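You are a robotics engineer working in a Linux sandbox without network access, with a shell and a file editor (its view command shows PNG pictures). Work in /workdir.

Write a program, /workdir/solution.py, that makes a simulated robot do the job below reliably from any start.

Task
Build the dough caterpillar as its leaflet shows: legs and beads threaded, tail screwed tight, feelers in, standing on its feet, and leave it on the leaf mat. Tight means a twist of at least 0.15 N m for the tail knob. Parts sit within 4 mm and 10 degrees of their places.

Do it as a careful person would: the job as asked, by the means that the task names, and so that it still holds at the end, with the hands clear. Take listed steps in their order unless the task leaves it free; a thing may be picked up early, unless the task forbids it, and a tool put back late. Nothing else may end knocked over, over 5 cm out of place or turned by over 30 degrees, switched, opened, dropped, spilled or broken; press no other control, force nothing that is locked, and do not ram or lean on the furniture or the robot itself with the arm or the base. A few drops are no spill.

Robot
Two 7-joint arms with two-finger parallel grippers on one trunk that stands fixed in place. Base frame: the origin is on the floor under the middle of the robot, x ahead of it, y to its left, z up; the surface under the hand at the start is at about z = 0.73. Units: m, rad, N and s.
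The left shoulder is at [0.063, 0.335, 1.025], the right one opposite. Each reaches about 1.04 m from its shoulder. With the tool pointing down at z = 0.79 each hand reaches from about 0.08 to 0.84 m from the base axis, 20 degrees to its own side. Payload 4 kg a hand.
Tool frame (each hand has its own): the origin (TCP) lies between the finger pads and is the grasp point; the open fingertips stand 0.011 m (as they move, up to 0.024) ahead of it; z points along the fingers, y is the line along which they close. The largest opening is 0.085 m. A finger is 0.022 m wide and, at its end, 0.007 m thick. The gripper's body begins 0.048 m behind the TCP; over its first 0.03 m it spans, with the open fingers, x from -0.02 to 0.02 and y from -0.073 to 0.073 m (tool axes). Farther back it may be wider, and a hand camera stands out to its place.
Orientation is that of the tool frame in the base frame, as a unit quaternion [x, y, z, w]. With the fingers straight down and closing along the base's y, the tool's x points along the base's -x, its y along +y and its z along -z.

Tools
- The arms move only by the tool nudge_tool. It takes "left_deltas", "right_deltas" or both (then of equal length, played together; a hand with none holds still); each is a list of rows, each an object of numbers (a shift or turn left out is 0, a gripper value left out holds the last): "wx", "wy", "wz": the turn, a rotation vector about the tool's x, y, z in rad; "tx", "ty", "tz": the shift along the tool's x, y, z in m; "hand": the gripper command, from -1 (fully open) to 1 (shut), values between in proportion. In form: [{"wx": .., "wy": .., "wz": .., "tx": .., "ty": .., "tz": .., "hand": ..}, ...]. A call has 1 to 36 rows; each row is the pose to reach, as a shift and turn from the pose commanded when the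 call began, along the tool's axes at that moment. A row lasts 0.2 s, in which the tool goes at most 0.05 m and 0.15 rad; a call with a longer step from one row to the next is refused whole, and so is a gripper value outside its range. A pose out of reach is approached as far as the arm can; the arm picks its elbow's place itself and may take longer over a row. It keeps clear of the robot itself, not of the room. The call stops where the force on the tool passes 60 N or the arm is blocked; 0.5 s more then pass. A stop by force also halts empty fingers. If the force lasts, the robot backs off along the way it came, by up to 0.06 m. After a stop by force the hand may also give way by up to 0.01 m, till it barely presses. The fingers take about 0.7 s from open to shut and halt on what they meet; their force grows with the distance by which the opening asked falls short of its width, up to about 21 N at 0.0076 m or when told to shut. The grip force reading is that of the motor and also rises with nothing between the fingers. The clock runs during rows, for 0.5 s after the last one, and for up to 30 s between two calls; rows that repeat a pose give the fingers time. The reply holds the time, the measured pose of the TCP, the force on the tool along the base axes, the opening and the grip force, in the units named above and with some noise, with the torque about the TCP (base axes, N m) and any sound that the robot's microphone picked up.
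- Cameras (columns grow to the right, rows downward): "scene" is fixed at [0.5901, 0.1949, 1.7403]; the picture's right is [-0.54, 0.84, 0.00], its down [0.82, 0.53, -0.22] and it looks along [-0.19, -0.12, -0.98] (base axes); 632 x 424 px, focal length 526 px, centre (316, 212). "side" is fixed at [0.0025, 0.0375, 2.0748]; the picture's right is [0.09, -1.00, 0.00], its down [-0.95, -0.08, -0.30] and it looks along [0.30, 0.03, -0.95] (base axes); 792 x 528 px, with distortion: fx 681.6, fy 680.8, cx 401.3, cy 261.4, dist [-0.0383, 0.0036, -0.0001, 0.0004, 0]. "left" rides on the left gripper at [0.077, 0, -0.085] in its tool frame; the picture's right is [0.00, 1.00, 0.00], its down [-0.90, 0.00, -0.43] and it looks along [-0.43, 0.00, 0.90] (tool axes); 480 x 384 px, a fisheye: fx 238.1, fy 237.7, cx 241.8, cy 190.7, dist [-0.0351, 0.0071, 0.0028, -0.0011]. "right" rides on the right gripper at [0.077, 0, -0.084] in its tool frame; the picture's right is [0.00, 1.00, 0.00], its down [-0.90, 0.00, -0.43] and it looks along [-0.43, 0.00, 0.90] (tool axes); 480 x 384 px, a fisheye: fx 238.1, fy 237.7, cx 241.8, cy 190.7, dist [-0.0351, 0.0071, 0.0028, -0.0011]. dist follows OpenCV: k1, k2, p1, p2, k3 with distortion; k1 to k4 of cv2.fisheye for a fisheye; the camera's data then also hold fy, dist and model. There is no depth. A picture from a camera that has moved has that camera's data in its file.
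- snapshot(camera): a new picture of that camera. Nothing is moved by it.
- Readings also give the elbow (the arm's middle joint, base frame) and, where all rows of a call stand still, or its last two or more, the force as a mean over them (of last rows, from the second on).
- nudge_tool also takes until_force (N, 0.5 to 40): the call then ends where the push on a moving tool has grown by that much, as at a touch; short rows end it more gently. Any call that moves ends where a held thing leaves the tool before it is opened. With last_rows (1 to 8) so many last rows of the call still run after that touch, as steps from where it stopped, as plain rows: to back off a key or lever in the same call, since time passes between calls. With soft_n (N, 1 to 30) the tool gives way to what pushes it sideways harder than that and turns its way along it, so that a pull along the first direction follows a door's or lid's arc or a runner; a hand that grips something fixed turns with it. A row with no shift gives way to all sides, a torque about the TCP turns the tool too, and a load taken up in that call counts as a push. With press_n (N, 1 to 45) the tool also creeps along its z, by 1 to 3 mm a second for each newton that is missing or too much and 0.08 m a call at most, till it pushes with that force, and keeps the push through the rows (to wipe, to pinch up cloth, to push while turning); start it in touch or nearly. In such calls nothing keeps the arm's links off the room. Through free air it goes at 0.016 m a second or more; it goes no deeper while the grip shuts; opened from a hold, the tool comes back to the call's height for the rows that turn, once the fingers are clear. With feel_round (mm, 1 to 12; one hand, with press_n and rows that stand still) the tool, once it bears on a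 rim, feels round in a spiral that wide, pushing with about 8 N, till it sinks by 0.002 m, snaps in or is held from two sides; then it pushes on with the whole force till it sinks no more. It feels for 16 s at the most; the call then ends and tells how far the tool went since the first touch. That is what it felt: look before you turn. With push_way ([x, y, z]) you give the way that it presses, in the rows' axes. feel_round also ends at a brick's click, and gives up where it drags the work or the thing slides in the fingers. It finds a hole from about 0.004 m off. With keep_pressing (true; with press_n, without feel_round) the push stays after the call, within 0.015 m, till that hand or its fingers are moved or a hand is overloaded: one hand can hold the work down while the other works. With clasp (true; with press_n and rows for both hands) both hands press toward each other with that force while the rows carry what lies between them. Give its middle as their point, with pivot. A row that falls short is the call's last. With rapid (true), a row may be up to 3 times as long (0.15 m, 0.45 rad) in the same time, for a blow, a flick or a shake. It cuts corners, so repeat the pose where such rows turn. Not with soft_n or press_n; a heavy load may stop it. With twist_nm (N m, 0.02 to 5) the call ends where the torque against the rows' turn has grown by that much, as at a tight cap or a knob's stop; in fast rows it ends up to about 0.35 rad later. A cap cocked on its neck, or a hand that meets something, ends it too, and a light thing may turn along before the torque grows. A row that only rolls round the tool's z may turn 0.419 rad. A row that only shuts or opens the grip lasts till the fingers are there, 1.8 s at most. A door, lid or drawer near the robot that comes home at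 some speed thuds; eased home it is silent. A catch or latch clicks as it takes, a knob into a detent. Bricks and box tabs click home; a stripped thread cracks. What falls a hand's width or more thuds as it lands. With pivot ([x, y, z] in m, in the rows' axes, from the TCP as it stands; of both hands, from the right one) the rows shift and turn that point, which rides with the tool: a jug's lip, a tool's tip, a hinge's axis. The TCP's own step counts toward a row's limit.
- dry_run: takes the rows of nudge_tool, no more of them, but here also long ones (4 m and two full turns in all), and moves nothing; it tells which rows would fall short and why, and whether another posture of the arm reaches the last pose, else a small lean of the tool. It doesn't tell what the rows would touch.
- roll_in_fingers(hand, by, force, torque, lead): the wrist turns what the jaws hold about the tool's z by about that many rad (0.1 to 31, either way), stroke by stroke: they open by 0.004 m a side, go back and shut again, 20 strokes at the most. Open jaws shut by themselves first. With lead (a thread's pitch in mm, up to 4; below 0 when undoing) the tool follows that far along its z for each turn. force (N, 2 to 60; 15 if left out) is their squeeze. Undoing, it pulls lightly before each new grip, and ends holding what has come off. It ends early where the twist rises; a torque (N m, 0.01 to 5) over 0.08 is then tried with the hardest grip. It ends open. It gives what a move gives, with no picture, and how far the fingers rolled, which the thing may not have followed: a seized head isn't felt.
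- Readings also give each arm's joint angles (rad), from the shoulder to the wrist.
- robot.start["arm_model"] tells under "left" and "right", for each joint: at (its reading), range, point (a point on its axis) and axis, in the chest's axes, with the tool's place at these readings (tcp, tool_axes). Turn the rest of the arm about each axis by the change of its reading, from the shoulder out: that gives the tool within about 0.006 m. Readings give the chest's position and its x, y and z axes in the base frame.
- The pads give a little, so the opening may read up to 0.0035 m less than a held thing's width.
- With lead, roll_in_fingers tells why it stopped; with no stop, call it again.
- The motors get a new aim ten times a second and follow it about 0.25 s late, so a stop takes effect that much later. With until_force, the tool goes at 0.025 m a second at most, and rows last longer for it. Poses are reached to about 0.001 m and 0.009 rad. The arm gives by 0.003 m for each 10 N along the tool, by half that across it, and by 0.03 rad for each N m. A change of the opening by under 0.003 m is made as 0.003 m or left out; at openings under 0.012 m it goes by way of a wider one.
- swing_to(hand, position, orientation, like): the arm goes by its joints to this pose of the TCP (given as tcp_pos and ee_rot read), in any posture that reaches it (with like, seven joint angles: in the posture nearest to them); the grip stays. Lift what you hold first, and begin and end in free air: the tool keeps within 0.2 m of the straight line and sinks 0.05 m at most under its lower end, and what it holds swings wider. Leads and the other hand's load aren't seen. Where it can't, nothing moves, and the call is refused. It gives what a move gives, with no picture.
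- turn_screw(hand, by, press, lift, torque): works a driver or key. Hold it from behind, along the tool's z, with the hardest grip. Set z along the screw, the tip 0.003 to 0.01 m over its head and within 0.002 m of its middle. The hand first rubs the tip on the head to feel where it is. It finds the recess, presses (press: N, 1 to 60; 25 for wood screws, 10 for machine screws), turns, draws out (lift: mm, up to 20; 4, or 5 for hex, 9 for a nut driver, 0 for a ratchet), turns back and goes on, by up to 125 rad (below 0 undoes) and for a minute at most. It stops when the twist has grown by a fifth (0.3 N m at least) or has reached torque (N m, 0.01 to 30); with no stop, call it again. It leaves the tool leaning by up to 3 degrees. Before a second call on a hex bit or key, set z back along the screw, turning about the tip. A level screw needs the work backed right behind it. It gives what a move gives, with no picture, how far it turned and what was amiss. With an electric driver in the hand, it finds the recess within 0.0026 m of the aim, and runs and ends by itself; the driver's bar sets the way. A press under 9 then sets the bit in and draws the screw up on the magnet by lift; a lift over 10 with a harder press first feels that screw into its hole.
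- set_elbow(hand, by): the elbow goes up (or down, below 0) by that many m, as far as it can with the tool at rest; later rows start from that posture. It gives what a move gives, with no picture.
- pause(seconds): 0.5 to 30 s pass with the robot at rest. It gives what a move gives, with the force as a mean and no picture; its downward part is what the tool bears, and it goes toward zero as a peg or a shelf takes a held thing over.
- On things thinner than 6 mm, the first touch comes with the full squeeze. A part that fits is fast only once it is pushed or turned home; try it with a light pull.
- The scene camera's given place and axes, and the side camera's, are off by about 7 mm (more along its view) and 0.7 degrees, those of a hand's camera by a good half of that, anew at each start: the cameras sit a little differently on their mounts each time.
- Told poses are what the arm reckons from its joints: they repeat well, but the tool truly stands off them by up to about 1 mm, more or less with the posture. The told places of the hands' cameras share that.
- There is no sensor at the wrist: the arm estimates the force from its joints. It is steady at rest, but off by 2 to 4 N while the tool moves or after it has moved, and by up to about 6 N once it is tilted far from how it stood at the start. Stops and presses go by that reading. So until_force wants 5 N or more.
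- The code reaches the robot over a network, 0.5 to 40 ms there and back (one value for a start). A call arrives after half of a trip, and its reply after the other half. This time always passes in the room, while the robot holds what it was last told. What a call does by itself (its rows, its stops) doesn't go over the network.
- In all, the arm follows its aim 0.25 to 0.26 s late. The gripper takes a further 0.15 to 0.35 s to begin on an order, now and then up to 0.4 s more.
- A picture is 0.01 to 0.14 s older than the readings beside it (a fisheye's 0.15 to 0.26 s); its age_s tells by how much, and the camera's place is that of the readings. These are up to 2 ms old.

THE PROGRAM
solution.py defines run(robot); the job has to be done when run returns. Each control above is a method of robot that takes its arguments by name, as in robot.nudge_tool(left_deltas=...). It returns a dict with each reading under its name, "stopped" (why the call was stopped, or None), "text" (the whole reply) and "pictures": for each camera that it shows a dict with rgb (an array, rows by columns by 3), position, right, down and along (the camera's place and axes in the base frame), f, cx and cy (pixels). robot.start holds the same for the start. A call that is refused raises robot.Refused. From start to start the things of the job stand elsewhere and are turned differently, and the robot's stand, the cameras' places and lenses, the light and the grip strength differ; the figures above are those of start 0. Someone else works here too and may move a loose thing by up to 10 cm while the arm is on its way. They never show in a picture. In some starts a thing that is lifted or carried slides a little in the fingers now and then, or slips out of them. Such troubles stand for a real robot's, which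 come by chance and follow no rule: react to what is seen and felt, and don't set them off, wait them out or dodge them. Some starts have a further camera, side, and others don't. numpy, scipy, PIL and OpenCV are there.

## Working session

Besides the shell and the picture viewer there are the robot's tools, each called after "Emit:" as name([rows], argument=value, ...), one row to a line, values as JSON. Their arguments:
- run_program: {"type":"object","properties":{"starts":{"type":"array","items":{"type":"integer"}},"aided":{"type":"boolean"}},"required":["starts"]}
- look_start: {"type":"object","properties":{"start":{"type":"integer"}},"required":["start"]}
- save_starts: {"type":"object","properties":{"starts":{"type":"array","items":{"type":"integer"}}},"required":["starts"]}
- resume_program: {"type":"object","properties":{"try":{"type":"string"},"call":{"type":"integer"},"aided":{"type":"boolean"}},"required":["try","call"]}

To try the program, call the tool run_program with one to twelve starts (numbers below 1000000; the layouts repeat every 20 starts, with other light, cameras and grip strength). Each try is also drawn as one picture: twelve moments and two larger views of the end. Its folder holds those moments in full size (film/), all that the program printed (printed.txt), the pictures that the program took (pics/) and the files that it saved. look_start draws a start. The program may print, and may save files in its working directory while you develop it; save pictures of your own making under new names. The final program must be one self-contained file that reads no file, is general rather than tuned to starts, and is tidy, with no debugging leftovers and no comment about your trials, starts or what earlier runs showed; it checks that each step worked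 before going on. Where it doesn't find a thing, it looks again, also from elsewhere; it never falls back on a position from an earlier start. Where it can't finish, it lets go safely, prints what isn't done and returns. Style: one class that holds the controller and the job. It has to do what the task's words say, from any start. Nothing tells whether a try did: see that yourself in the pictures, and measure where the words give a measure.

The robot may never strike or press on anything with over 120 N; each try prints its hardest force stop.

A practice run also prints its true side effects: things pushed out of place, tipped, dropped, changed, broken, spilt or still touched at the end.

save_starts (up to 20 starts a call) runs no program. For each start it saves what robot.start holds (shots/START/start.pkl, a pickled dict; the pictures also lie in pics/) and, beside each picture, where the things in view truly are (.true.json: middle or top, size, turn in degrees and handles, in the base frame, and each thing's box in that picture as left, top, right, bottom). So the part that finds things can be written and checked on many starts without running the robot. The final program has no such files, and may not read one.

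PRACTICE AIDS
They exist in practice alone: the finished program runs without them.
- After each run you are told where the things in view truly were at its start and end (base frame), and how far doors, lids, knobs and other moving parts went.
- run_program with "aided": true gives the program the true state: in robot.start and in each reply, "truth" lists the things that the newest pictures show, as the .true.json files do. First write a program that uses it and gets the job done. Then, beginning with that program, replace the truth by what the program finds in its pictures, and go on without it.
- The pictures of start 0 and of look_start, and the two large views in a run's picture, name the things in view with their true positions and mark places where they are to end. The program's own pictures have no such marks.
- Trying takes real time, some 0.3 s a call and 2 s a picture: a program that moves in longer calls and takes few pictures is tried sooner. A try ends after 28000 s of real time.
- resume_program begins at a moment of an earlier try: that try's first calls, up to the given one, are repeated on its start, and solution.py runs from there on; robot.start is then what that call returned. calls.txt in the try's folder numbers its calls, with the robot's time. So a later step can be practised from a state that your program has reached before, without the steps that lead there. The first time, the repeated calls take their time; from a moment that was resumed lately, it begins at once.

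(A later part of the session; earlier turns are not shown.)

```bash
cd /workdir; cat src/e_arms.py src/f_control.py
```

```text
# ------------------------------------------------------------------ the arms

JOINT_MARGINS = np.array([0.4, 0.3, 0.4, 0.25, 0.4, 0.25, 0.45])


def arm_model(start, hand):
    model, chest = start["arm_model"][hand], np.array(start["chest position"])
    turn = Rotation.from_matrix(np.transpose(model["tool_axes"])).as_rotvec()
    return Record(at=np.array(model["at"]), limits=np.transpose(model["range"]),
                  points=chest + model["point"], axes=unit(np.array(model["axis"])),
                  tool=frame(chest + model["tcp"], turn))


def forward(arm, joints):
    """For rows of joint angles: the tool's pose, and each axis as a point and a direction."""
    links = frame(arm.points, (joints - arm.at)[..., None] * arm.axes) @ frame(-arm.points)
    for joint in range(1, 7):
        links[:, joint] = links[:, joint - 1] @ links[:, joint]
    return (links[:, -1] @ arm.tool, apply(links, arm.points[:, None])[:, :, 0],
            (links[..., :3, :3] @ arm.axes[..., None])[..., 0])


def follow(arm, joints, goals, steps=20):
    """Foresees straight moves from rows of joint angles to as many goals.

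    Each move swings about the vertical by the way round that suits the arm better. Its strain
    is 0 for an arm at ease and 1 at a joint's limit.
    """
    count = len(joints)
    joints, goals = np.r_[joints, joints], np.r_[goals, goals]
    start = forward(arm, joints)[0]
    swing = wrap(heading_of(goals) - heading_of(start))
    swing[count:] -= np.copysign(2 * np.pi, swing[count:])
    strain, tools, bones = np.zeros(2 * count), [], []
    for share in np.minimum(np.arange(1, steps + 3) / steps, 1):
        tool, points, axes = forward(arm, joints)
        wanted = between(start, goals, swing, share)
        error = np.c_[origin(wanted) - origin(tool), turn_of(wanted @ inv(tool))]
        slopes = np.concatenate([np.cross(axes, origin(tool)[:, None] - points), axes], axis=2)
        damped = slopes.swapaxes(1, 2) @ slopes + 1e-4 * np.eye(6)
        joints = joints + (slopes @ np.linalg.solve(damped, error[..., None]))[..., 0]
        room = np.minimum(joints - arm.limits[0], arm.limits[1] - joints)
        straight_elbow, straight_wrist = 1.5 - joints[:, 3] / 0.4, 0.6 - abs(joints[:, 5]) / 0.6
        strain = np.max([strain, (1 - room / JOINT_MARGINS).max(axis=1), straight_elbow,
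                         straight_wrist], axis=0)
        tools.append(wanted)
        bones.append(points[:, 3:6])
    strain += norm(error[:, :3], axis=1) / 0.01
    effort = strain + 0.05 * abs(swing)
    rows = np.arange(count) + count * (effort[count:] + 0.2 < effort[:count])
    return Record(joints=joints[rows], swing=swing[rows], strain=strain[rows],
                  tools=np.stack(tools, axis=1)[rows], bones=np.stack(bones, axis=1)[rows])


def hand_balls(opening):
    """Balls that fill the hand from its fingertips to the wrist: x, y, z and radius."""
    half = opening / 2 / MM
    sides = [(x, half + 4, z, 6) for x in (-6, 6) for z in (17, 3)] + [
        (0, half + 8, -12, 12), (0, half + 14, -35, 18), (0, 50, -60, 24), (78, 8, -102, 27)]
    middle = [(0, 0, -72, 24), (-36, 0, -100, 26), (45, 0, -110, 25), (0, 0, -120, 42),
              (0, 0, -170, 45), (0, 0, -220, 48), (0, 0, -265, 50)]
    return np.r_[sides, np.multiply(sides, (1, -1, 1, 1)), middle] * MM


def foresee(arm, joints, route, opening, obstacles, taken=None):
    """The joint angles after rows of routes, and a cost for their strain and their nearness.

    taken are the poses of the things that the routes are to pick up, which are no obstacles.
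    """
    balls = hand_balls(opening)
    radii = np.r_[balls[:, 3], 0.125, 0.055, 0.055]   # the arm may swing its elbow out a little
    strain, cost, gaps = 0, 0, np.full((len(obstacles), len(joints)), np.inf)
    for goals in route:
        move = follow(arm, joints, goals)
        joints, strain = move.joints, np.maximum(strain, move.strain)
        cost += 0.06 * abs(move.swing) + norm(origin(goals) - origin(move.tools[:, 0]), axis=1)
        centres = np.concatenate([apply(move.tools, balls[:, :3]), move.bones], axis=2)
        for gap, each in zip(gaps, obstacles):
            sheared = centres - (centres[..., 2:] - TABLE) * (each.slope, 0, 0)
            outside = np.maximum(each.low - sheared, sheared - each.high)
            beside, beyond = norm(np.maximum(outside[..., :2], 0), axis=-1), outside[..., 2]
            beside += np.minimum(outside[..., :2].max(axis=-1), 0) - each.radius
            distance = (np.hypot(np.maximum(beside, 0), np.maximum(beyond, 0))
                        + np.minimum(np.maximum(beside, beyond), 0))
            np.minimum(gap, (distance - radii).min(axis=(1, 2)), out=gap)
    for gap, each in zip(gaps, obstacles):
        other = taken is None or norm(origin(taken)[:, :2] - each.low[:2], axis=1) > each.radius
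        cost += other * 3 * np.maximum(1 - gap / 0.015, 0) ** 2
    return joints, cost + 4 * strain ** 2


# ------------------------------------------------------------------ the controller and the job

WIDE = 0.085                           # the fingers' greatest opening
CLEAR = 1.06                           # a height of the tool at which it passes over the rod
FAR = 0.6                              # how far ahead the arms reach at that height
SIDE = 0.49                            # how far to the side the arms may reach
HOVER, LIFT = 0.12, 0.075              # over a grasp: for a look, and for carrying
LEAN = 40 * DEG                        # at this lean the rod passes between the hand's parts
ROD_ROOM = 45 * MM                     # how much of the rod fits under the palm of an upright hand
EASY, AWKWARD, RECKLESS = 3, 7, 15     # costs of a plan
# Where each hand rests and watches the table, and from where else it may look: x, y, heading.
LOOKOUTS = {"left": [(0.47, 0.32, -90), (0.55, 0.25, -180), (0.42, 0.22, 0)],
            "right": [(0.47, -0.17, 90), (0.55, -0.25, 180), (0.42, -0.10, 0)]}
REST_POSTURE = (0.4, 0.25, 0.5, 1.4, -0.1, 1.5, -1.5)
# Shifts in mm and turns in degrees with which a hole is felt for.
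PROBES = [(0, 0, 0), (0, 0, 0), (1.5, 0, 0), (-1.5, 0, 0), (0, 1.5, 3), (0, -1.5, -3),
          (3, 0, -3), (-3, 0, 3)]
# From the middle of the mat: where the head stands, and where a part may be put in between.
WORK_SPOT, SPARE_SPOTS = (-0.045, 0.06), [(0.055, -0.14), (-0.05, -0.14), (-0.18, 0.04)]
PITCH = 1.25 * MM                      # of the tail's thread
THREAD, FREE_RUN = 41.0, 33.0          # how far the knob turns in all, and surely freely
TWIST = 0.21                           # N m, to which it is tightened
ATTEMPTS = 36                          # steps and setbacks after which the job is given up


def other(hand):
    return HANDS[1 - HANDS.index(hand)]


def overhead(pose):
    """The tool with its fingers down, high over a pose or as near to that as it reaches."""
    return aim(np.minimum(origin(at_height(pose, CLEAR)), (FAR, SIDE, CLEAR)), heading_of(pose))


def grip_on(point, reach, lean=0.0):
    """A tool pose that has the point so many mm ahead of the TCP."""
    return aim(point, 0, lean) @ frame((0, 0, -reach * MM))


def errand_to(ends, depth, kind, grips, tolls=(0,)):
    """To take a kind of part by one of the grips, bring it to one of the ends and lower it so far.

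    Each end has a toll: the cost of what remains to be done from there.
    """
    ways = PARTS[kind].ways
    return Record(kind=kind, grips=grips, depth=depth, tolls=np.repeat(tolls, len(ways)),
                  ends=np.concatenate([end @ ways for end in ends]))


# Tool poses in a part's frame. Legs and beads have leaning grips and straight ones.
LEG_GRIPS = ([aim((-12 * MM, 0, 20.3 * MM), 0, LEAN)],
             [aim((-7.5 * MM, 0, 19.5 * MM), heading) for heading in (0, np.pi)])
BEAD_GRIPS = [grip_on((0, 0, 0), 12, LEAN)], [grip_on((0, 0, 0), 12)]
KNOB_GRIP = grip_on((0, 0, 0), 13)
HEAD_GRIPS = {hand: upright((0, 0, 0), heading * DEG) @ grip_on((0, 0, 2 * MM), 8, 50 * DEG)
              for hand, heading in zip(HANDS, (15, 0))}
RIGHTING_GRIPS = [grip_on((0, 0, -4 * MM), 17.5, lean * DEG) for lean in (45, -45)]
FEELER_GRIPS = [grip_on((0, 0, 0), 13.5), aim((0, 0, 0), 0, 45 * DEG) @ frame((0.0064, 0, -0.0193))]

# Where the work is held: its width there and the openings to which the fingers shut in turn, in
# mm, and the force that is enough. The head, its rod and the beads don't bear a hard grip.
HOLDS = {"rod": (9, (8.4, 7.2, 6, 4.8), 8), "head": (51, (46.5, 43.3, 40), 13.5),
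         "knob": (32, (0,), 0), "waist": (33, (37.2, 34, 30.8, 27.6), 4)}


class Builder:
    """Controls both arms and builds the caterpillar."""

    def __init__(self, robot):
        self.robot, self.readings = robot, robot.start
        self.arms = {hand: arm_model(robot.start, hand) for hand in HANDS}
        self.aims = {hand: self.tool(hand) for hand in HANDS}   # the poses last commanded
        self.resting = set()
        self.holder = None             # the hand that holds the head
        self.mounts = {}               # each hand's camera in the frame of its tool
        self.views = []                # of the last survey
        self.mat = self.leaflet = None
        self.body = None               # the head's pose
        self.squared = False           # whether the head's turn about the rod is known
        self.count = 0                 # the parts on the rod
        self.turned = 0.0              # how far the knob is screwed on
        self.tight = False
        self.feelers = []              # the holes that have theirs

    # -------------------------------------------------------------- moving

    def tool(self, hand):
        turn = Rotation.from_quat(self.readings[f"{hand}_ee_rot"]).as_rotvec()
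        return frame(self.readings[f"{hand}_tcp_pos"], turn)

    def joints(self, hand):
        return np.array([self.readings[f"{hand}_joint angles"]])

    def opening(self, hand):
        return self.readings[f"{hand}_gripper_width"]

    def call(self, name, **arguments):
        try:
            self.readings = getattr(self.robot, name)(**arguments)
        except self.robot.Refused as refusal:
            raise RuntimeError(f"{name} was refused: {refusal}") from refusal

    def play(self, hand, steps, exact=True, **options):
        """Runs rows of shifts and turns; tells whether they ended at a touch that was felt for."""
        rows = [dict(zip(("tx", "ty", "tz", "wx", "wy", "wz"), map(float, step))) for step in steps]
        self.resting.discard(hand)
        self.call("nudge_tool", **{f"{hand}_deltas": rows}, **options)
        wanted, tool = self.aims[hand] @ frame(steps[-1][:3], steps[-1][3:]), self.tool(hand)
        stopped = self.readings["stopped"]
        if not stopped and norm(origin(wanted) - origin(tool)) < 8 * MM:
            self.aims[hand] = between(wanted, tool, 0, 0 if options else 0.3)
            return False
        self.aims[hand] = tool
        if stopped and "as much as was asked" in stopped:
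            return True
        if stopped or exact:
            raise RuntimeError(stopped or f"the {hand} hand fell short")
        return False

    def move(self, hand, *goals, speed=0.2, spin=0.7, **options):
        """Takes the tool through the goals in straight lines; tells whether it felt a touch."""
        pose, joints, path = self.aims[hand], self.joints(hand), []
        for goal in goals:
            foreseen = follow(self.arms[hand], joints, goal[None])
            swing = foreseen.swing[0]
            length, angle = difference(pose @ frame(turn=swing * pose[2, :3]), goal)
            rows = int(max(length / speed, (abs(swing) + angle) / spin) / 0.2) + 1
            path += [between(pose, goal, swing, (row + 1) / rows) for row in range(rows)]
            pose, joints = goal, foreseen.joints
        while path:
            ahead = inv(self.aims[hand]) @ np.array(path[:36])
            steps = np.c_[origin(ahead), turn_of(ahead)]
            count = np.argmax(np.r_[norm(steps[:, 3:], axis=1) > 2.8, True])
            if self.play(hand, steps[:count], **options):
                return True
            path = path[count:]
        return False

    def travel(self, hand, goal):
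        self.move(hand, overhead(self.aims[hand]), overhead(goal), goal)

    def ease_in(self, hand, goal):
        """The last stretch to a grasp, on which nothing should be met."""
        if self.move(hand, goal, until_force=10):
            raise RuntimeError(f"the {hand} hand met something on its way to a grasp")

    def grip(self, hand, opening):
        self.call("nudge_tool", **{f"{hand}_deltas": [{"hand": 1 - 2 * opening / WIDE}]})

    def go_to_lookout(self, hand, number=0):
        x, y, heading = LOOKOUTS[hand][number]
        goal = aim((x, y, CLEAR + 0.05), heading * DEG)
        self.move(hand, overhead(self.aims[hand]), goal, exact=False)
        self.grip(hand, WIDE)
        if number == 0:
            if (abs(self.joints(hand) - REST_POSTURE).max() > 0.7
                    or difference(self.aims[hand], goal)[0] > 0.01):
                quaternion = Rotation.from_matrix(goal[:3, :3]).as_quat()
                self.call("swing_to", hand=hand, position=origin(goal).tolist(),
                          orientation=quaternion.tolist(), like=list(REST_POSTURE))
                self.aims[hand] = goal
            self.resting.add(hand)

    def rest(self):
        """Lets go and takes the hands back, up and away, the higher one first."""
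        for hand in sorted(set(HANDS) - self.resting, key=lambda hand: -self.tool(hand)[2, 3]):
            self.grip(hand, min(self.opening(hand) + 0.018, WIDE))
            pose = self.aims[hand]
            back = pose @ frame((0, 0, -np.clip(CLEAR - pose[2, 3], 0, 0.05)))
            self.move(hand, back, placed(back, origin(overhead(back))), speed=0.12, exact=False)
            self.go_to_lookout(hand)
        self.holder = None

    # -------------------------------------------------------------- looking

    def look(self, hand):
        self.call("pause", seconds=0.5)
        picture = self.robot.snapshot(camera=hand)["pictures"][hand]
        return make_view(picture, self.tool(hand), self.opening(hand), self.mounts.get(hand))

    def calibrate(self, hand):
        """Finds how the hand's camera truly sits."""
        for number in range(len(LOOKOUTS[hand])):
            if number:
                self.go_to_lookout(hand, number)
            mount, score = find_mount(self.look(hand))
            if score > 0.35:
                self.mounts[hand] = mount
                return
        raise RuntimeError(f"the {hand} camera doesn't show its gripper clearly")

    def search(self, name, finder):
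        """What a finder makes of the survey, with more views from elsewhere if need be."""
        found = finder(self.views)
        for number, hand in product((1, 2), HANDS):
            if not found:
                self.go_to_lookout(hand, number)
                self.views.append(self.look(hand))
                self.go_to_lookout(hand)
                found = finder(self.views)
        if not found:
            raise RuntimeError(f"no {name} is to be seen")
        return found

    def survey(self):
        """Looks the table over and notes how far the work has got."""
        self.rest()
        for hand in HANDS:
            if hand not in self.mounts:
                self.calibrate(hand)
                self.rest()
        self.views = [self.look(hand) for hand in HANDS]
        if self.mat is None:
            self.mat = self.search("mat", find_mat)[0]
            self.leaflet = find_leaflet(self.views[:2], self.mat)
        expected = [] if self.body is None else [self.body]
        body = self.search("head", lambda views: find_body(views, self.count, expected))[0]
        if not expected or apart(body, self.body) > 10 * MM:
            self.body, self.squared = body, False
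        elif apart(body, self.body) > 3 * MM:
            self.body = placed(self.body, origin(body))
        if self.tight:
            self.body = body
            self.feelers = [hole for hole in range(2) if not stands(body)
                            and has_feeler(self.views[:2], self.feeler_place(hole))]
        elif self.count < len(ORDER):
            part, place = PARTS[ORDER[self.count]], body @ PLACES[self.count]
            lifts = np.arange(0, ROD_TIP - TOPS[self.count], 6 * MM)
            self.count += any(is_there(self.views[:2], part, moved(place, lift * UP))
                              for lift in lifts)

    def work_shape(self):
        """All that is put together so far, as it stands."""
        return posed(body_shape(self.count), self.body) + [
            each for hole in self.feelers for each in posed(FEELER, self.feeler_place(hole))]

    def loose(self, views):
        shape = self.work_shape()
        return [hiding(view, shape) for view in views]

    def feeler_place(self, hole):
        mouth = self.body @ frame(HOLES[hole], (0, -np.pi / 2, 0))
        return mouth @ upright((STICK - HOLE_DEPTH) * UP, np.pi / 2)

    # -------------------------------------------------------------- taking and carrying

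    def surroundings(self, hand):
        """What a hand has to keep clear of, but for the work itself."""
        return (find_obstacles(self.loose(self.views))
                + [self.leaflet, obstacle((0, 1), (SIDE, 2), (0, 2)),
                   obstacle(*LOOKOUTS[other(hand)][0][:2], (CLEAR + 0.04, 2), 0.1)]
                + [obstacle(*origin(self.feeler_place(hole))[:2], (0, LYING + 0.066), 7.5 * MM)
                   for hole in self.feelers])

    def work_obstacles(self):
        (x, y, z), tail = apply(self.body, np.outer((0, TOPS[-1]), UP))
        if not stands(self.body):
            return [obstacle((x, tail[0]), (y, tail[1]), (0, z + 0.027), 0.03)]
        return [obstacle(x, y, (0, z + TOPS[self.count]), 0.04),
                obstacle(x, y, (0, z + ROD_TIP), 0.015)]

    def plan(self, errand, poses):
        """The easiest way to run an errand with one of the loose parts at those poses.

        A grasp has to come from above and close level, and a straight grip is liked better
        than a leaning one.
        """
        part, ends = PARTS[errand.kind], errand.ends
        takes = [(pose @ same, grip)
                 for pose, same, grip in product(poses, part.symmetries, errand.grips)
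                 if (pose @ same @ grip)[2, 2] < -0.55 and abs((pose @ same @ grip)[2, 1]) < 0.1]
        parts, grips = (np.array(column) for column in zip(*takes))
        costs = 2 * (1 + grips[:, 2, 2])
        plans = []
        for hand in [other(self.holder)] if self.holder else HANDS:
            arm, around, grasps = self.arms[hand], self.surroundings(hand), parts @ grips
            everything = around + self.work_obstacles()
            joints, reach = foresee(arm, self.joints(hand).repeat(len(parts), axis=0),
                                    [overhead(grasps), moved(grasps, HOVER * UP), grasps],
                                    part.opening, everything, parts)
            take, end, high = np.array(list(product(np.argsort(costs + reach)[:12],
                                                    range(len(ends)), (0, 1)))).T
            over = ends[end] @ grips[take]
            lifted = at_height(grasps[take], np.where(high, CLEAR, grasps[take, 2, 3] + LIFT))
            away = (origin(lifted) - origin(over)) * (1, 1, 0)
            beside = moved(over, unit(away) * np.minimum(norm(away, axis=1), 0.13)[:, None])
            route = [lifted, at_height(beside, lifted[:, 2, 3]), beside]
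            joints, carry = foresee(arm, joints[take], route, part.gripped, everything, parts[take])
            joints, lower = foresee(arm, joints, [over, moved(over, -errand.depth * UP)],
                                    part.gripped, around, parts[take])
            leave = 4 * follow(arm, joints, overhead(over)).strain ** 2
            total = ((costs + reach)[take] + carry + np.maximum(lower, leave) + 0.5 * high
                     + errand.tolls[end])
            best = np.argmin(total)
            plans.append(Record(cost=total[best], toll=errand.tolls[end[best]], hand=hand, part=part,
                                pose=parts[take[best]], grip=grips[take[best]], end=ends[end[best]],
                                route=[poses[best] for poses in route]))
        return min(plans, key=lambda plan: plan.cost)

    def fetch(self, errand, poses):
        """Picks up one of the loose parts, in a way that suits the errand. Returns the load."""
        kind, part = errand.kind, PARTS[errand.kind]
        for _ in range(3):
            load = self.plan(errand, poses)
            hand = load.hand
            if load.cost - load.toll > RECKLESS:
                raise RuntimeError(f"there is no safe way to take the {kind}")
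            if not self.holder and other(hand) not in self.resting:
                self.go_to_lookout(other(hand))
            self.travel(hand, moved(load.pose @ load.grip, HOVER * UP))
            self.grip(hand, part.opening)
            views = self.loose([self.look(hand)])
            poses = find_parts(views, kind, self.mat)
            if not poses:
                raise RuntimeError(f"the {kind} is no longer where it was")
            for pose in poses:
                same = min(pose @ part.symmetries, key=lambda each: difference(each, load.pose)[1])
                if np.all(difference(same, load.pose) < np.array([15 * MM, 20 * DEG])):
                    load.pose = same
                    return self.pick_up(load, views)
        raise RuntimeError(f"the {kind} isn't found the same twice")

    def pick_up(self, load, views):
        hand, part = load.hand, load.part
        turn = 0.1 if part.round and abs(load.pose[2, 2]) > 0.7 else 8
        load.pose, _ = fit(views, part.shape, load.pose, (2, 2, 0.3, 0.1, 0.1, turn))
        self.move(hand, moved(load.pose @ load.grip, 0.04 * UP))
        self.ease_in(hand, load.pose @ load.grip)
        views += self.loose([self.look(hand)])
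        load.pose, _ = fit(views, part.shape, load.pose, (1, 1, 0.2, 0.1, 0.1, turn / 2), (4, 3, 2, 2))
        if fit(views[-1:], part.shape, load.pose, (1, 1, 0.5, 0.1, 0.1, 1), (3, 2))[1] < 0.35:
            raise RuntimeError("the part isn't between the fingers")
        self.move(hand, load.pose @ load.grip, speed=0.02)
        self.grip(hand, part.squeeze)
        load.held = placed(inv(load.grip), origin(inv(self.tool(hand)) @ load.pose) * (1, 0, 1))
        self.check_grip(load)
        return load

    def holds(self, load):
        return (0 < self.opening(load.hand) - load.part.gripped < 8 * MM
                and self.readings[f"{load.hand}_finger_force"] > 0.8)

    def check_grip(self, load):
        if not self.holds(load):
            raise RuntimeError(f"the {load.hand} hand doesn't hold its part")

    def look_at_load(self, load, shape=None):
        """Notes how the part sits in the fingers; returns the view of all else."""
        self.check_grip(load)
        view = self.look(load.hand)
        shape, near, tilt = shape or load.part.shape, [from_tool(view)], load.part.tilt
        steady, score = fit(near, shape, load.held, (0.2, 0.2, 0.2, 0.3, 0.5, 0.3), (3, 2, 2))
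        slid, better = clearest(fit(near, shape, load.held @ frame(turn=pitch * load.held[1, :3]),
                                    (1, 0.5, 3, 1, tilt, 1), (12, 8, 5, 3, 2, 2), load.held[:3, :3])
                                for pitch in np.array([0, -4, 4, -8, 8]) / 3 * tilt * DEG)
        load.held = slid if better > score + 0.08 else steady
        return hiding(view, posed(shape, view.tool @ load.held))

    def look_from_both_sides(self, load):
        """Two views from beside the load's end, the first from the side that the hand is on."""
        over = load.end @ inv(load.held)
        side = np.copysign(0.05, (inv(over) @ self.aims[load.hand])[1, 3])
        views = []
        for shift in (side, -side):
            self.move(load.hand, load.end @ inv(load.held) @ frame((0, shift, 0)), speed=0.1)
            views.append(self.look_at_load(load))
        return views

    def deliver(self, load, placing):
        """Carries the load to its end and places it; where that fails, it is put back."""
        try:
            self.move(load.hand, *load.route, speed=0.15)
            self.check_grip(load)
            placing(load)
        except RuntimeError:
            if self.holds(load):
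                tool = self.aims[load.hand]
                end = load.end @ load.grip
                if apart(tool, end) < 0.08:
                    self.move(load.hand, at_height(tool, end[2, 3]), *load.route[:0:-1], speed=0.1)
                self.move(load.hand, load.route[0], speed=0.1)
                self.set_down(load, load.pose)
            raise

    def set_down(self, load, pose):
        end = pose @ inv(load.held)
        self.move(load.hand, at_height(end, self.aims[load.hand][2, 3]), moved(end, 0.012 * UP),
                  speed=0.1)
        self.move(load.hand, moved(end, 0.5 * MM * UP), until_force=6)

    def find_loose(self, kind):
        return self.search(f"loose {kind}",
                           lambda views: find_parts(self.loose(views), kind, self.mat))

    def to_spare_spot(self, kind, grips, toll):
        """The errand that stands a part where it is easy to take; toll rates a pose for that."""
        things = find_obstacles(self.loose(self.views)) + self.work_obstacles()
        spots = [self.mat @ frame((x, y, PARTS[kind].standing + LIFT)) for x, y in SPARE_SPOTS]
        spots = [moved(spot, (TABLE - MAT_TOP) * (not on_mat(self.mat, origin(spot)[None])) * UP)
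                 for spot in spots]
        crowded = [any(norm(each.low[:2] - origin(spot)[:2]) < each.radius + 0.04 for each in things)
                   for spot in spots]
        tolls = [100 if taken else toll(moved(spot, -LIFT * UP))
                 for spot, taken in zip(spots, crowded)]
        return errand_to(spots, LIFT, kind, grips, tolls)

    def hemmed_in(self, load):
        return load.cost - load.toll > AWKWARD and apart(load.pose, self.body) < 0.16

    def put_by(self, errand, poses):
        """Takes a part to a spare spot; where the work is in the way, that is moved first."""
        def stand(load):
            self.look_at_load(load)
            self.set_down(load, moved(load.end, -errand.depth * UP))

        load = self.plan(errand, poses)
        if self.hemmed_in(load):
            away = np.copysign(0.09, self.body[1, 3] - load.pose[1, 3])
            self.squared = False
            self.shift_work("left", self.take_top("left"), moved(self.body, (0, away, 0)))
            self.survey()
        self.deliver(self.fetch(errand, poses), stand)
```

```bash
cd /workdir; cat src/g_job.py src/z_run.py; cat dev/d2.py; cat dev/lib.py
```

```text
    # -------------------------------------------------------------- the standing rod

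    def work_spot(self):
        """Where the head stands while the parts go on, the feet away from the robot."""
        return self.mat @ frame((*WORK_SPOT, HEAD_BACK))

    def tail_place(self):
        """The knob's pose on the rod, as far as it is screwed on."""
        return moved(PLACES[-1], (THREAD - self.turned) * PITCH / (2 * np.pi) * UP)

    def find_top(self, views):
        """Corrects the head's place by the tip of its rod, or by the knob on it."""
        if self.count == len(ORDER):
            top, shape = self.tail_place(), KNOB
        else:
            colour = "pale" if ORDER[self.count] == "knob" else "wood"
            top = frame((0, 0, ROD_TIP))
            shape = posed(rod(TOPS[self.count] / MM + 2, colour), inv(top))
        seen, score = fit(views, shape, self.body @ top, (3, 3, 1, 0.3, 0.3, 0.3))
        if score < 0.35:
            raise RuntimeError("the rod isn't where it was")
        self.body = moved(self.body, (origin(seen) - origin(self.body @ top)) * (1, 1, 0))

    def face_head(self, hand):
        """Brings a hand low in front of the head and corrects the head's place. Returns the view."""
        self.travel(hand, placed(self.work_spot(), origin(self.body)) @ HEAD_GRIPS[hand]
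                    @ frame((0, 0, -0.11)))
        view = self.look(hand)
        self.body, score = fit([view], body_shape(self.count), self.body, (1, 3, 0.5, 0.1, 0.1, 0.1))
        if score < 0.45:
            raise RuntimeError("the head isn't where it was")
        return view

    def find_turn(self, hand):
        """Finds how the head is turned about its rod; holes that don't show face elsewhere."""
        view = self.face_head(hand)
        guesses = upright(origin(self.body), np.arange(-35, 36, 5) * DEG)
        body, score = clearest(fit([view], HEAD[1:], guess, (0.1, 0.1, 0.7, 0.1, 0.1, 4), (4, 2, 2))
                               for guess in guesses)
        self.body = upright(origin(self.body), heading_of(body) if score > 0.65 else 65 * DEG)

    def take_top(self, hand):
        """Grips the rod, or the knob on it, from above. Returns the grip."""
        if self.count == len(ORDER):
            name, grip = "knob", self.tail_place() @ KNOB_GRIP
        else:
            name, grip = "rod", aim(max(ROD_TIP - 0.025, TOPS[self.count] + 0.026) * UP, 0)
        grip = upright((0, 0, 0), -np.pi / 2 * (hand == "left")) @ grip
        over = moved(grip, 0.06 * UP)
        self.travel(hand, self.body @ over)
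        self.grip(hand, HOLDS[name][0] * MM + 0.03)
        self.find_top([self.look(hand)])
        self.move(hand, self.body @ over)
        self.ease_in(hand, self.body @ grip)
        self.close_on(hand, name)
        return grip

    def close_on(self, hand, name):
        width, openings, enough = HOLDS[name]
        for opening in openings:
            self.grip(hand, opening * MM)
            if self.readings[f"{hand}_finger_force"] > enough:
                break
        if not -3.5 < self.opening(hand) / MM - width < 5:
            raise RuntimeError(f"the fingers missed the {name}")

    def shift_work(self, hand, grip, goal, lift=4 * MM):
        """Brings the gripped work to another place on the mat, just clear of it."""
        start, end = self.aims[hand], at_height(goal @ grip, self.aims[hand][2, 3])
        self.move(hand, moved(start, lift * UP), speed=0.02)
        self.move(hand, moved(end, lift * UP), speed=0.04, spin=0.4)
        self.move(hand, end, speed=0.01)
        self.body = goal

    def set_head(self):
        """Brings the head to the work spot, or turns it there, until it is seen to stand right."""
        spot = self.work_spot()
        hand = "left" if self.body[1, 3] > 0 else "right"
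        if apart(self.body, spot) < 0.01:
            self.find_turn(hand)
            self.squared = difference(self.body, spot)[1] < (30 if self.tight else 5) * DEG
        if not self.squared:
            self.shift_work(hand, self.take_top(hand), spot)

    # -------------------------------------------------------------- legs and beads

    def to_rod(self, grips):
        """The errand that brings the next part onto the rod."""
        kind = ORDER[self.count]
        height = ROD_TIP + PARTS[kind].standing + 10 * MM
        depth = height - PLACES[self.count, 2, 3]
        return errand_to([self.body @ frame(height * UP)], depth, kind, grips)

    def feel_onto_rod(self, load, depth):
        """Finds the rod's tip and lowers the part until its underside is that far past it."""
        hand = load.hand
        self.find_top(self.look_from_both_sides(load))
        tip = origin(self.body) + (ROD_TIP + load.part.standing) * UP
        for x, y, turn in PROBES:
            spot = upright(tip + np.array([x, y, 0]) * MM, heading_of(load.end) + turn * DEG)
            self.move(hand, moved(spot @ inv(load.held), 8 * MM * UP), speed=0.05)
            self.look_at_load(load)
            start = spot @ inv(load.held)
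            self.move(hand, moved(start, 4 * MM * UP), speed=0.02)
            self.move(hand, moved(start, -depth * UP), speed=0.012, until_force=6)
            self.check_grip(load)
            if (self.tool(hand) @ load.held)[2, 3] < tip[2] - depth + 3 * MM:
                return
            self.move(hand, at_height(self.aims[hand], start[2, 3] + 8 * MM), speed=0.03)
        raise RuntimeError("the part doesn't go onto the rod")

    def thread(self):
        """Threads the next leg or bead and takes it down to the one before."""
        kind, place = ORDER[self.count], (self.body @ PLACES[self.count])[2, 3]
        leaning, straight = LEG_GRIPS if kind == "leg" else BEAD_GRIPS
        high_up = (PLACES[self.count] @ straight[0])[2, 3] > ROD_TIP - ROD_ROOM
        direct = self.to_rod(leaning + straight if high_up else leaning)
        poses = self.find_loose(kind)
        load = self.plan(direct, poses)
        if load.cost > EASY:
            aside = self.to_spare_spot(kind, leaning + straight,
                                       lambda pose: self.plan(direct, [pose]).cost)
            if self.hemmed_in(load) or self.plan(aside, poses).cost < load.cost:
                return self.put_by(aside, poses)

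        def lower(load):
            hand = load.hand
            self.feel_onto_rod(load, 28 * MM)
            for _ in range(3):
                rest = (self.aims[hand] @ load.held)[2, 3] - place - 1.5 * MM
                if rest > 3 * MM:
                    self.move(hand, moved(self.aims[hand], -rest * UP), until_force=8)

        self.deliver(self.fetch(direct, poses), lower)

    # -------------------------------------------------------------- the tail

    def hold_head(self, hand):
        self.face_head(hand)
        grasp = placed(self.work_spot(), origin(self.body)) @ HEAD_GRIPS[hand]
        self.move(hand, grasp @ frame((0, 0, -0.04)), speed=0.1)
        self.ease_in(hand, grasp)
        self.close_on(hand, "head")
        self.holder = hand

    def roll(self, hand, angle, sink=0.0):
        """Turns the tool about its own axis."""
        shares = np.linspace(0, 1, int(abs(angle) / 0.4) + 2)[1:]
        self.play(hand, np.outer(shares, (0, 0, sink, 0, 0, angle)))

    def run_knob_down(self, hand):
        """Screws the gripped knob on in long strokes, for as far as it surely runs freely."""
        while self.turned < FREE_RUN - 0.1:
            angle = np.clip(self.joints(hand)[0, 6] + 2.2, 0, min(4.9, FREE_RUN - self.turned))
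            self.roll(hand, angle, angle * PITCH / (2 * np.pi))
            self.turned += angle
            self.grip(hand, 0.042)
            self.roll(hand, self.joints(hand)[0, 6] - 2.3)
            self.close_on(hand, "knob")

    def tighten_knob(self, hand):
        """Rolls the knob on until it has twice in a row held against the twist."""
        centred, held = self.aims[hand], 0
        for _ in range(8):
            self.call("roll_in_fingers", hand=hand, by=10, force=15, torque=TWIST, lead=PITCH / MM)
            text, tool = self.readings["text"], self.tool(hand)
            if "hold nothing" in text:
                raise RuntimeError("the fingers lost the knob")
            held = held + 1 if "rose to the torque" in text else 0
            self.aims[hand] = tool
            height = max(tool[2, 3], (self.body @ PLACES[-1] @ KNOB_GRIP)[2, 3])
            self.move(hand, aim(origin(at_height(centred, height)), heading_of(tool)), speed=0.02)
            if held == 2:
                self.count, self.turned, self.tight = len(ORDER), THREAD, True
                return
        raise RuntimeError("the knob doesn't get tight")

    def screw_tail(self):
        """The left hand holds the head while the right one screws the knob on."""
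        def in_the_way(pose):
            return (inv(self.mat) @ pose)[1, 3] > -0.1

        if not stands(self.body):
            raise RuntimeError("the caterpillar has fallen over with its tail loose")
        if self.count == len(ORDER):
            self.hold_head("left")
            self.take_top("right")
        else:
            poses = self.find_loose("knob")
            if not stands(poses[0]) or in_the_way(poses[0]):
                aside = self.to_spare_spot("knob", [KNOB_GRIP] + RIGHTING_GRIPS,
                                           lambda pose: EASY * in_the_way(pose))
                return self.put_by(aside, poses)
            self.hold_head("left")
            self.deliver(self.fetch(self.to_rod([KNOB_GRIP]), poses),
                         lambda load: self.feel_onto_rod(load, 7 * MM))
        self.run_knob_down("right")
        self.tighten_knob("right")

    def lay_down(self):
        """Tips the caterpillar onto its feet by the knob, and slides it to the middle of the mat."""
        hand = "right"
        self.shift_work(hand, self.take_top(hand),
                        self.mat @ upright((0, WORK_SPOT[1], HEAD_BACK), -np.pi / 2))
        pinch, path = PLACES[-1, 2, 3] - 4.5 * MM, []
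        for tilt in np.linspace(0, np.pi / 2, 31):
            # It rolls over the rim of the head, then on the head itself, then on the first feet.
            cos, sin = np.cos(tilt), np.sin(tilt)
            height = 21 * cos + 17 * sin if tilt < 39 * DEG else max(27, 34 * sin - 21 * cos)
            head = np.array([22 * tilt, 0, height - 21]) * MM
            path.append(self.body @ grip_on(head + (pinch * sin, 0, pinch * cos), 17,
                                            -min(tilt, np.pi / 4)))
        self.move(hand, *path, speed=0.08, spin=0.3)
        slide = origin(self.final_place()) - origin(self.body @ frame(head))
        self.move(hand, moved(self.aims[hand], slide), speed=0.04)
        self.body = self.final_place()

    def final_place(self, heading=-np.pi / 2):
        """The head's pose when the caterpillar stands on the middle of the mat."""
        middle = on_its_side((LYING - MAT_TOP) * UP, heading)
        return self.mat @ middle @ frame((HEAD_BACK - TOPS[-1]) / 2 * UP)

    def carry_onto_mat(self):
        """Takes the caterpillar by its middle pair of legs and stands it on the mat again."""
        waist = PLACES[3]
        hand = "left" if (self.body @ waist)[1, 3] > 0 else "right"
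        grips = waist @ frame(turn=(0, -np.pi / 2, 0)) @ aim(14 * MM * UP, np.array([0, np.pi]))
        grip = min(grips, key=lambda grip: difference(self.body @ grip, self.aims[hand])[1])
        goal = min(map(self.final_place, (-np.pi / 2, np.pi / 2)),
                   key=lambda goal: difference(goal, self.body)[1])
        self.travel(hand, moved(self.body @ grip, 0.08 * UP))
        self.grip(hand, 0.065)
        self.find_holes([self.look(hand)])
        self.move(hand, moved(self.body @ grip, 0.04 * UP))
        self.ease_in(hand, self.body @ grip)
        self.close_on(hand, "waist")
        self.shift_work(hand, grip, goal, 15 * MM)

    # -------------------------------------------------------------- the feelers

    def find_holes(self, views):
        """Corrects the lying head's place by close views, and its roll by the holes that show."""
        body, score = fit(views, body_shape(self.count), self.body, (3, 3, 0.7, 0.1, 0.1, 1))
        if score < 0.35:
            raise RuntimeError("the caterpillar isn't where it was")
        axes = body[:3, :3]
        body, _ = fit(views, HEAD, body, (0.5, 0.5, 0.5, 0.1, 0.1, 6), axes=axes)
        self.body, _ = fit(views, HEAD[1:], body, (0.3, 0.3, 1, 0.1, 0.1, 3), (4, 3, 2, 2), axes)

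    def add_feeler(self):
        """Puts a feeler into a free hole, the nearer one first."""
        hole = min({0, 1} - set(self.feelers), key=lambda hole: self.feeler_place(hole)[0, 3])

        def insert(load):
            hand = load.hand
            spin = frame(turn=turn_of(inv(self.feeler_place(hole)) @ load.end))
            self.find_holes(self.look_from_both_sides(load))
            place, foot = self.feeler_place(hole) @ spin, frame(-STICK * UP)
            down = -place[:3, 2]
            for x, y, _ in PROBES:
                ready = place @ frame((x * MM, y * MM, HOLE_DEPTH + 5 * MM))
                self.move(hand, ready @ inv(load.held), speed=0.05)
                self.look_at_load(load)
                self.move(hand, ready @ inv(load.held), speed=0.02)
                self.move(hand, moved(self.aims[hand], 12 * MM * down), speed=0.01, until_force=5)
                self.look_at_load(load, feeler(42))
                *aside, rest = origin(inv(place @ foot) @ self.tool(hand) @ load.held @ foot)
                if norm(aside) < 2.5 * MM and rest < HOLE_DEPTH - 4 * MM:
                    self.move(hand, moved(self.aims[hand], rest * down), speed=0.01, until_force=5)
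                    return
                self.move(hand, moved(self.aims[hand], -0.014 * down), speed=0.03)
            raise RuntimeError("the feeler doesn't go into its hole")

        errand = errand_to([self.feeler_place(hole) @ frame(2 * HOLE_DEPTH * UP)], 2 * HOLE_DEPTH,
                           "feeler", FEELER_GRIPS)
        self.deliver(self.fetch(errand, self.find_loose("feeler")), insert)

    # -------------------------------------------------------------- the job

    def steps_left(self):
        """What is still to be done, in order, each with the method that does it."""
        upright_yet = self.body is None or stands(self.body)
        astray = not upright_yet and not on_mat(
            self.mat, apply(self.body, np.outer((0, TOPS[-1] - 0.01), UP)), 0.035)
        steps = [(upright_yet and not self.squared, "setting up the head", self.set_head),
                 (self.count < len(ORDER) - 1, "threading the legs and beads", self.thread),
                 (not self.tight, "screwing the tail tight", self.screw_tail),
                 (upright_yet, "standing it on its feet", self.lay_down),
                 (astray, "bringing it onto the mat", self.carry_onto_mat),
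                 (len(self.feelers) < 2, "putting in the feelers", self.add_feeler)]
        return [(name, step) for due, name, step in steps if due]

    def build(self):
        for _ in range(ATTEMPTS):
            try:
                self.survey()
                if not self.steps_left():
                    print("The caterpillar is built and stands on the mat.")
                    return
                self.steps_left()[0][1]()
            except RuntimeError as setback:
                print(f"Setback: {setback}.")
                self.squared = False
        try:
            self.rest()
        except RuntimeError as setback:
            print(f"Setback: {setback}.")
        print("Not done:", ", ".join(name for name, _ in self.steps_left()))


def run(robot):
    Builder(robot).build()
import pickle as _pk, time as _time, inspect as _insp, traceback as _tb
_LOG=open('log.txt','w')
np.set_printoptions(precision=2,suppress=True,linewidth=220)
def _six(F): return np.r_[origin(F)/MM,turn_of(F)/DEG].round(1)
def log(*a): print(*a,file=_LOG,flush=True)
def _callers(n=3):
    names=[f.function for f in _insp.stack(0)[2:9] if not f.function.startswith('<') and f.function not in('look','call','play','move','wrapped')]
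    return '<'.join(names[:n])
_fit=fit
def fit(views,shape,guess,slack,*a,**k):
    pose,score=_fit(views,shape,guess,slack,*a,**k)
    c=_insp.currentframe().f_back.f_code.co_name
    if c in('pick_up','find_top','face_head','find_holes'):
        log(f'      fit {c} score {score:.2f} shift {(origin(pose)-origin(guess))/MM} turn {turn_of(pose@inv(guess))/DEG} -> {origin(pose)/MM}')
    return pose,score
_is=is_there
def is_there(views,part,pose):
    p,score=_fit(views,part.shape,pose,(1,1,2,1,1,2),(3,2)); cov=[cover(v,posed(part.shape,p),part.colour) for v in views]
    r=_is(views,part,pose)
    if r or score>0.3 or min(cov)>0.3: log(f'      is_there {part.colour} z {pose[2,3]:.3f} score {score:.2f} cover {np.array(cov)} dz {(p[2,3]-pose[2,3])/MM:.1f} {r}')
    return r
_hf=has_feeler
def has_feeler(views,place):
    pose,score=_fit(views,feeler(34),place,(4,4,2,8,8,.1)); r=_hf(views,place)
    if score>0.25: log(f'      has_feeler score {score:.2f} off {origin(inv(place)@pose)/MM} cover {np.array([cover(v,posed(FEELER[:1],pose),"red") for v in views])} {r}')
    return r
_fp=find_parts
def find_parts(views,kind,mat):
    r=_fp(views,kind,mat); log(f'      find_parts {kind} {len(views)} views:',[(_six(p)[:2].tolist(),round(heading_of(p)/DEG),'up' if stands(p) else 'LYING') for p in r]); return r
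class Dev(Builder):
    n=0; ncall=0
    def t(self): return f"[{self.readings['t']:.0f}s c{self.ncall}]"
    def call(self,name,**k):
        self.ncall+=1
        super().call(name,**k); r=self.readings
        if r['stopped'] or name not in('nudge_tool','pause'):
            h=k.get('hand') or ('left' if 'left_deltas' in k else 'right')
            extra=[l for l in r['text'].split('\n') if l.startswith(('fingers','strokes','stopped','sound'))]
            log('     ',self.t(),name,_callers(2),h,r[h+'_tcp_pos'],'F',r[h+'_contact_force'],'w',r[h+'_gripper_width'],[e[:110] for e in extra])
        if r['left_elbow'][1]>0.39: log('      ELBOW',self.t(),_callers(2),r['left_elbow'])
        for l in r['text'].split('\n'):
            if 'sound' in l.lower() or 'heard' in l.lower(): log('      SOUND',self.t(),l)
    def play(self,hand,steps,**o):
        wanted=self.aims[hand]@frame(steps[-1][:3],steps[-1][3:])
        r=super().play(hand,steps,**o); e=inv(wanted)@self.tool(hand)
        if not r and (norm(origin(e))>1.5*MM or norm(turn_of(e))>1*DEG): log('      off',self.t(),_callers(2),hand,_six(e),'q',self.joints(hand)[0])
        return r
    def grip(self,hand,opening):
        super().grip(hand,opening)
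        if self.opening(hand)>opening+0.0005 and opening<0.08: log('      grip',self.t(),hand,_callers(1),round(opening,4),'->',self.opening(hand),self.readings[hand+'_finger_force'])
    def state(self): return {k:v for k,v in vars(self).items() if k not in('robot','views','readings')}
    def look(self,hand):
        self.call("pause", seconds=0.5)
        r=self.robot.snapshot(camera=hand); p=r['pictures'][hand]; tag=_callers(2); self.ncall+=1
        q=dict(p); q['rgb']=cv2.imencode('.png',p['rgb'])[1]
        _pk.dump((q,{k:v for k,v in self.readings.items() if k!='pictures'},r.get('truth'),self.state()),open(f'snap_{self.n:03d}_{hand}_{tag.replace("<","-")}.pkl','wb'))
        log(f'    look {self.n}',self.t(),hand,tag); self.n+=1; self.truth=r.get('truth')
        return make_view(p, self.tool(hand), self.opening(hand), self.mounts.get(hand))
    def look_at_load(self,load,*a):
        before=load.held; v=super().look_at_load(load,*a); self.last_load=load
        log('      held',_six(load.grip@load.held),'change',_six(inv(before)@load.held),'w',self.opening(load.hand),self.true_off(self.tool(load.hand)@load.held,load.part)); return v
    def true_off(self,pose,part):
        if not self.truth: return ''
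        c=(pose@frame({'brown':(0.01,0,0)}.get(part.colour,(0,0,-0.0215) if part is PARTS['feeler'] else (0,0,0))))[:3,3]
        t=min((t for t in self.truth if 'centre' in t),key=lambda t:norm(np.array(t['centre'])-c))
        return f"true-est {(np.array(t['centre'])-c)/MM} tilt {t.get('tilt')} yaw {t['yaw']} vs {heading_of(pose)/DEG:.0f}"
    def plan(self,errand,poses):
        p=super().plan(errand,poses); G=p.pose@p.grip
        log(f"    plan {errand.kind} {p.hand} cost {p.cost:.1f} toll {p.toll:.1f} from {origin(p.pose)[:2]/MM} heading {heading_of(G)/DEG:.0f} lean {np.arccos(-G[2,2])/DEG:.0f} to {origin(p.end)/MM} heading {heading_of(p.end@p.grip)/DEG:.0f} {'high' if p.route[0][2,3]>1 else ''}"); return p
    def find_turn(self,hand):
        super().find_turn(hand); log('      turn',round(heading_of(self.body)/DEG,1),[(t['centre'],t['yaw']) for t in self.truth or [] if 'head' in t['name']])
    def survey(self):
        super().survey()
        log('SURVEY',self.t(),_time.strftime('%H:%M:%S'),'count',self.count,'body',origin(self.body)/MM,round(heading_of(self.body)/DEG,1),'squared',self.squared,'tight',self.tight,'feelers',self.feelers,'mat',_six(self.mat)[[0,1,5]],'leaflet',round((self.leaflet.low[1]+self.leaflet.high[1])/2,3),'next',[n for n,_ in self.steps_left()[:1]])
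        self.surveys=getattr(self,'surveys',0)+1; key=(self.count,self.squared,self.tight,len(self.feelers),stands(self.body))
        self.same=self.same+1 if key==getattr(self,'key',0) else 0; self.key=key
        if self.same>MAX_SAME: _print('stuck'); raise SystemExit
        _pk.dump(self.state(),open(f'state_{self.ncall:04d}.pkl','wb'))
_print=print
def print(*a,**k):
    if 'file' in k: return _print(*a,**k)
    _print(DEV.t(),*a); log('PRINT',DEV.t(),*a)
    if str(a[0]).startswith('Setback'):
        log(''.join(_tb.format_exc().splitlines(True)[-14:-1:1]) if 0 else [f.name for f in _tb.extract_tb(__import__('sys').exc_info()[2])])
        DEV.setbacks+=1
        if DEV.setbacks>=MAX_SETBACKS: raise SystemExit
MAX_SETBACKS=5
MAX_SAME=4
RESUME=None
def run(robot):
    global DEV
    if RESUME and robot.start['t']>1:
        state=_pk.loads(RESUME); DEV=Dev.__new__(Dev); vars(DEV).update(state); DEV.robot=robot; DEV.readings=robot.start; DEV.views=[]
    else: DEV=Dev(robot)
    DEV.setbacks=0; DEV.truth=None
    try: DEV.build()
    except SystemExit: _print('given up')
    log('END',DEV.t(),_time.strftime('%H:%M:%S'))
import sys,glob,pickle,json,os,time
sys.path.insert(0,'/workdir/dev')
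src=''.join(open(f).read() for f in sorted(glob.glob('/workdir/src/[a-y]_*.py')))
open(f'/workdir/job{os.getpid()}.tmp','w').write(src); os.replace(f'/workdir/job{os.getpid()}.tmp','/workdir/job.py')
sys.path.insert(0,'/workdir')
from job import *
import job
from snaps import sheet,snap
np.set_printoptions(precision=4,suppress=True,linewidth=200)
def tool_of(rd,h): return frame(rd[h+'_tcp_pos'],Rotation.from_quat(rd[h+'_ee_rot']).as_rotvec())
def start_view(s,h,mount=None):
    st=pickle.load(open(f'/workdir/shots/{s}/start.pkl','rb'))
    v=make_view(st['pictures'][h],tool_of(st,h),st[h+'_gripper_width'],mount); v.raw=st['pictures'][h]['rgb']
    return v,json.load(open(f'/workdir/shots/{s}/pics/000_{h}.true.json'))['things']
def snap_view(run,n,mounts=None):
    f=glob.glob(f'/workdir/runs/{run:03d}_*/snap_{n:03d}_*')[0]; h='left' if '_left_' in f else 'right'
    p,rd,tr=pickle.load(open(f,'rb'))
    v=make_view(p,tool_of(rd,h),rd[h+'_gripper_width'],mounts[h] if mounts else None); v.raw=p['rgb']; v.hand=h; v.tag=os.path.basename(f)[5:-4]
    return v,tr
def colour_at(v,C):
    px=project(v,np.array([C+[.016*np.cos(a),.016*np.sin(a),.012] for a in range(6)]))
    c=sample(v,px[None]); return max(('blue','orange','red'),key=lambda k:coloured(c,k).sum())
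def true_pose(t):
    C=np.array(t.get('centre',t.get('top'))); a=t['yaw']*DEG; n=t['name']
    if n=='leaf mat': return upright(C,a+np.pi/2)
    if n=='leg piece': return upright(C-0.01*toward(a),a)
    if n=='caterpillar head': return upright([*C[:2],0.753],a)
    if n=='feeler': return upright(C+0.0215*UP,a)
    return upright(C,a)
def true_shape(v,t):
    n=t['name']
    if n=='dough bead': return PARTS[colour_at(v,np.array(t['centre']))].shape
    return {'leg piece':LEG,'caterpillar head':body_shape(0),'feeler':FEELER,'tail knob':KNOB}.get(n)
def draw(v,shape,zoom=4,hidden=None,crop=True,size=None,reach=2,gamma=0.8):
    pts,px,nm,mx=outline(v,shape+v.blanks)
    im=(255*(v.raw/255.)**gamma).astype('u1')
    if not len(px): return im
    off,w=edges(v,px,nm,mx,reach)
    lo=np.maximum(px.min(0)-12,0).astype(int) if crop else np.array([0,0]); hi=(px.max(0)+12).astype(int) if crop else np.array([480,384])
    im=im[lo[1]:hi[1],lo[0]:hi[0]]
    if size: zoom=size/max(im.shape[:2])
    im=cv2.resize(im,None,fx=zoom,fy=zoom,interpolation=cv2.INTER_CUBIC)
    for p,o,k in zip(px,off,w):
        q=((p-lo+0.5)*zoom-0.5); cv2.circle(im,tuple(np.round(q*8).astype(int)),9,(0,255,0) if k>.5 and abs(o)<1 else (255,0,255),-1,cv2.LINE_AA,3)
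    return im
def show(ims,cols=4,names=None,out='/workdir/v/a.png'): cv2.imwrite(out,sheet(ims,cols,names)[...,::-1])
def six(F): return np.r_[origin(F)/MM,turn_of(F)/DEG].round(2)
def run_view(folder,n,mounts):
    f=glob.glob(f'/workdir/runs/{folder}/snap_{n:03d}_*')[0]; h='left' if '_left_' in f else 'right'
    p,rd,tr=pickle.load(open(f,'rb'))
    v=make_view(p,tool_of(rd,h),rd[h+'_gripper_width'],mounts[h]); v.raw=p['rgb']; v.hand=h; v.tag=os.path.basename(f)[5:-4]; v.rd=rd
    return v,tr
MOUNTS=pickle.load(open('/workdir/v/mounts2.pkl','rb'))
NAMES={'leg':'leg piece','knob':'tail knob','feeler':'feeler','blue':'dough bead','orange':'dough bead','red':'dough bead'}
def yaw_of(p): return np.arctan2(p[1,0],p[0,0])
def shot(folder,n):
    f=(glob.glob(f'/workdir/runs/{folder}/snap_{n:03d}_*') or glob.glob(f'/workdir/runs/{folder}*/snap_{n:03d}_*'))[0]; h='left' if '_left_' in f else 'right'
    p,rd,tr,st=pickle.load(open(f,'rb')); p['rgb']=cv2.imdecode(p['rgb'],1)
    v=make_view(p,tool_of(rd,h),rd[h+'_gripper_width'],st['mounts'].get(h)); v.raw=p['rgb']; v.hand=h; v.tag=os.path.basename(f)[5:-4]; v.rd=rd; v.truth=tr; v.st=Record(**st)
    return v
def builder_of(v):
    b=Builder.__new__(Builder); vars(b).update(vars(v.st)); b.readings=v.rd; b.views=[]; return b
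def raws(folder,ns,cols=4):
    vs=[shot(folder,n) for n in ns]; show([v.raw for v in vs],cols,[v.tag[:40] for v in vs])
```

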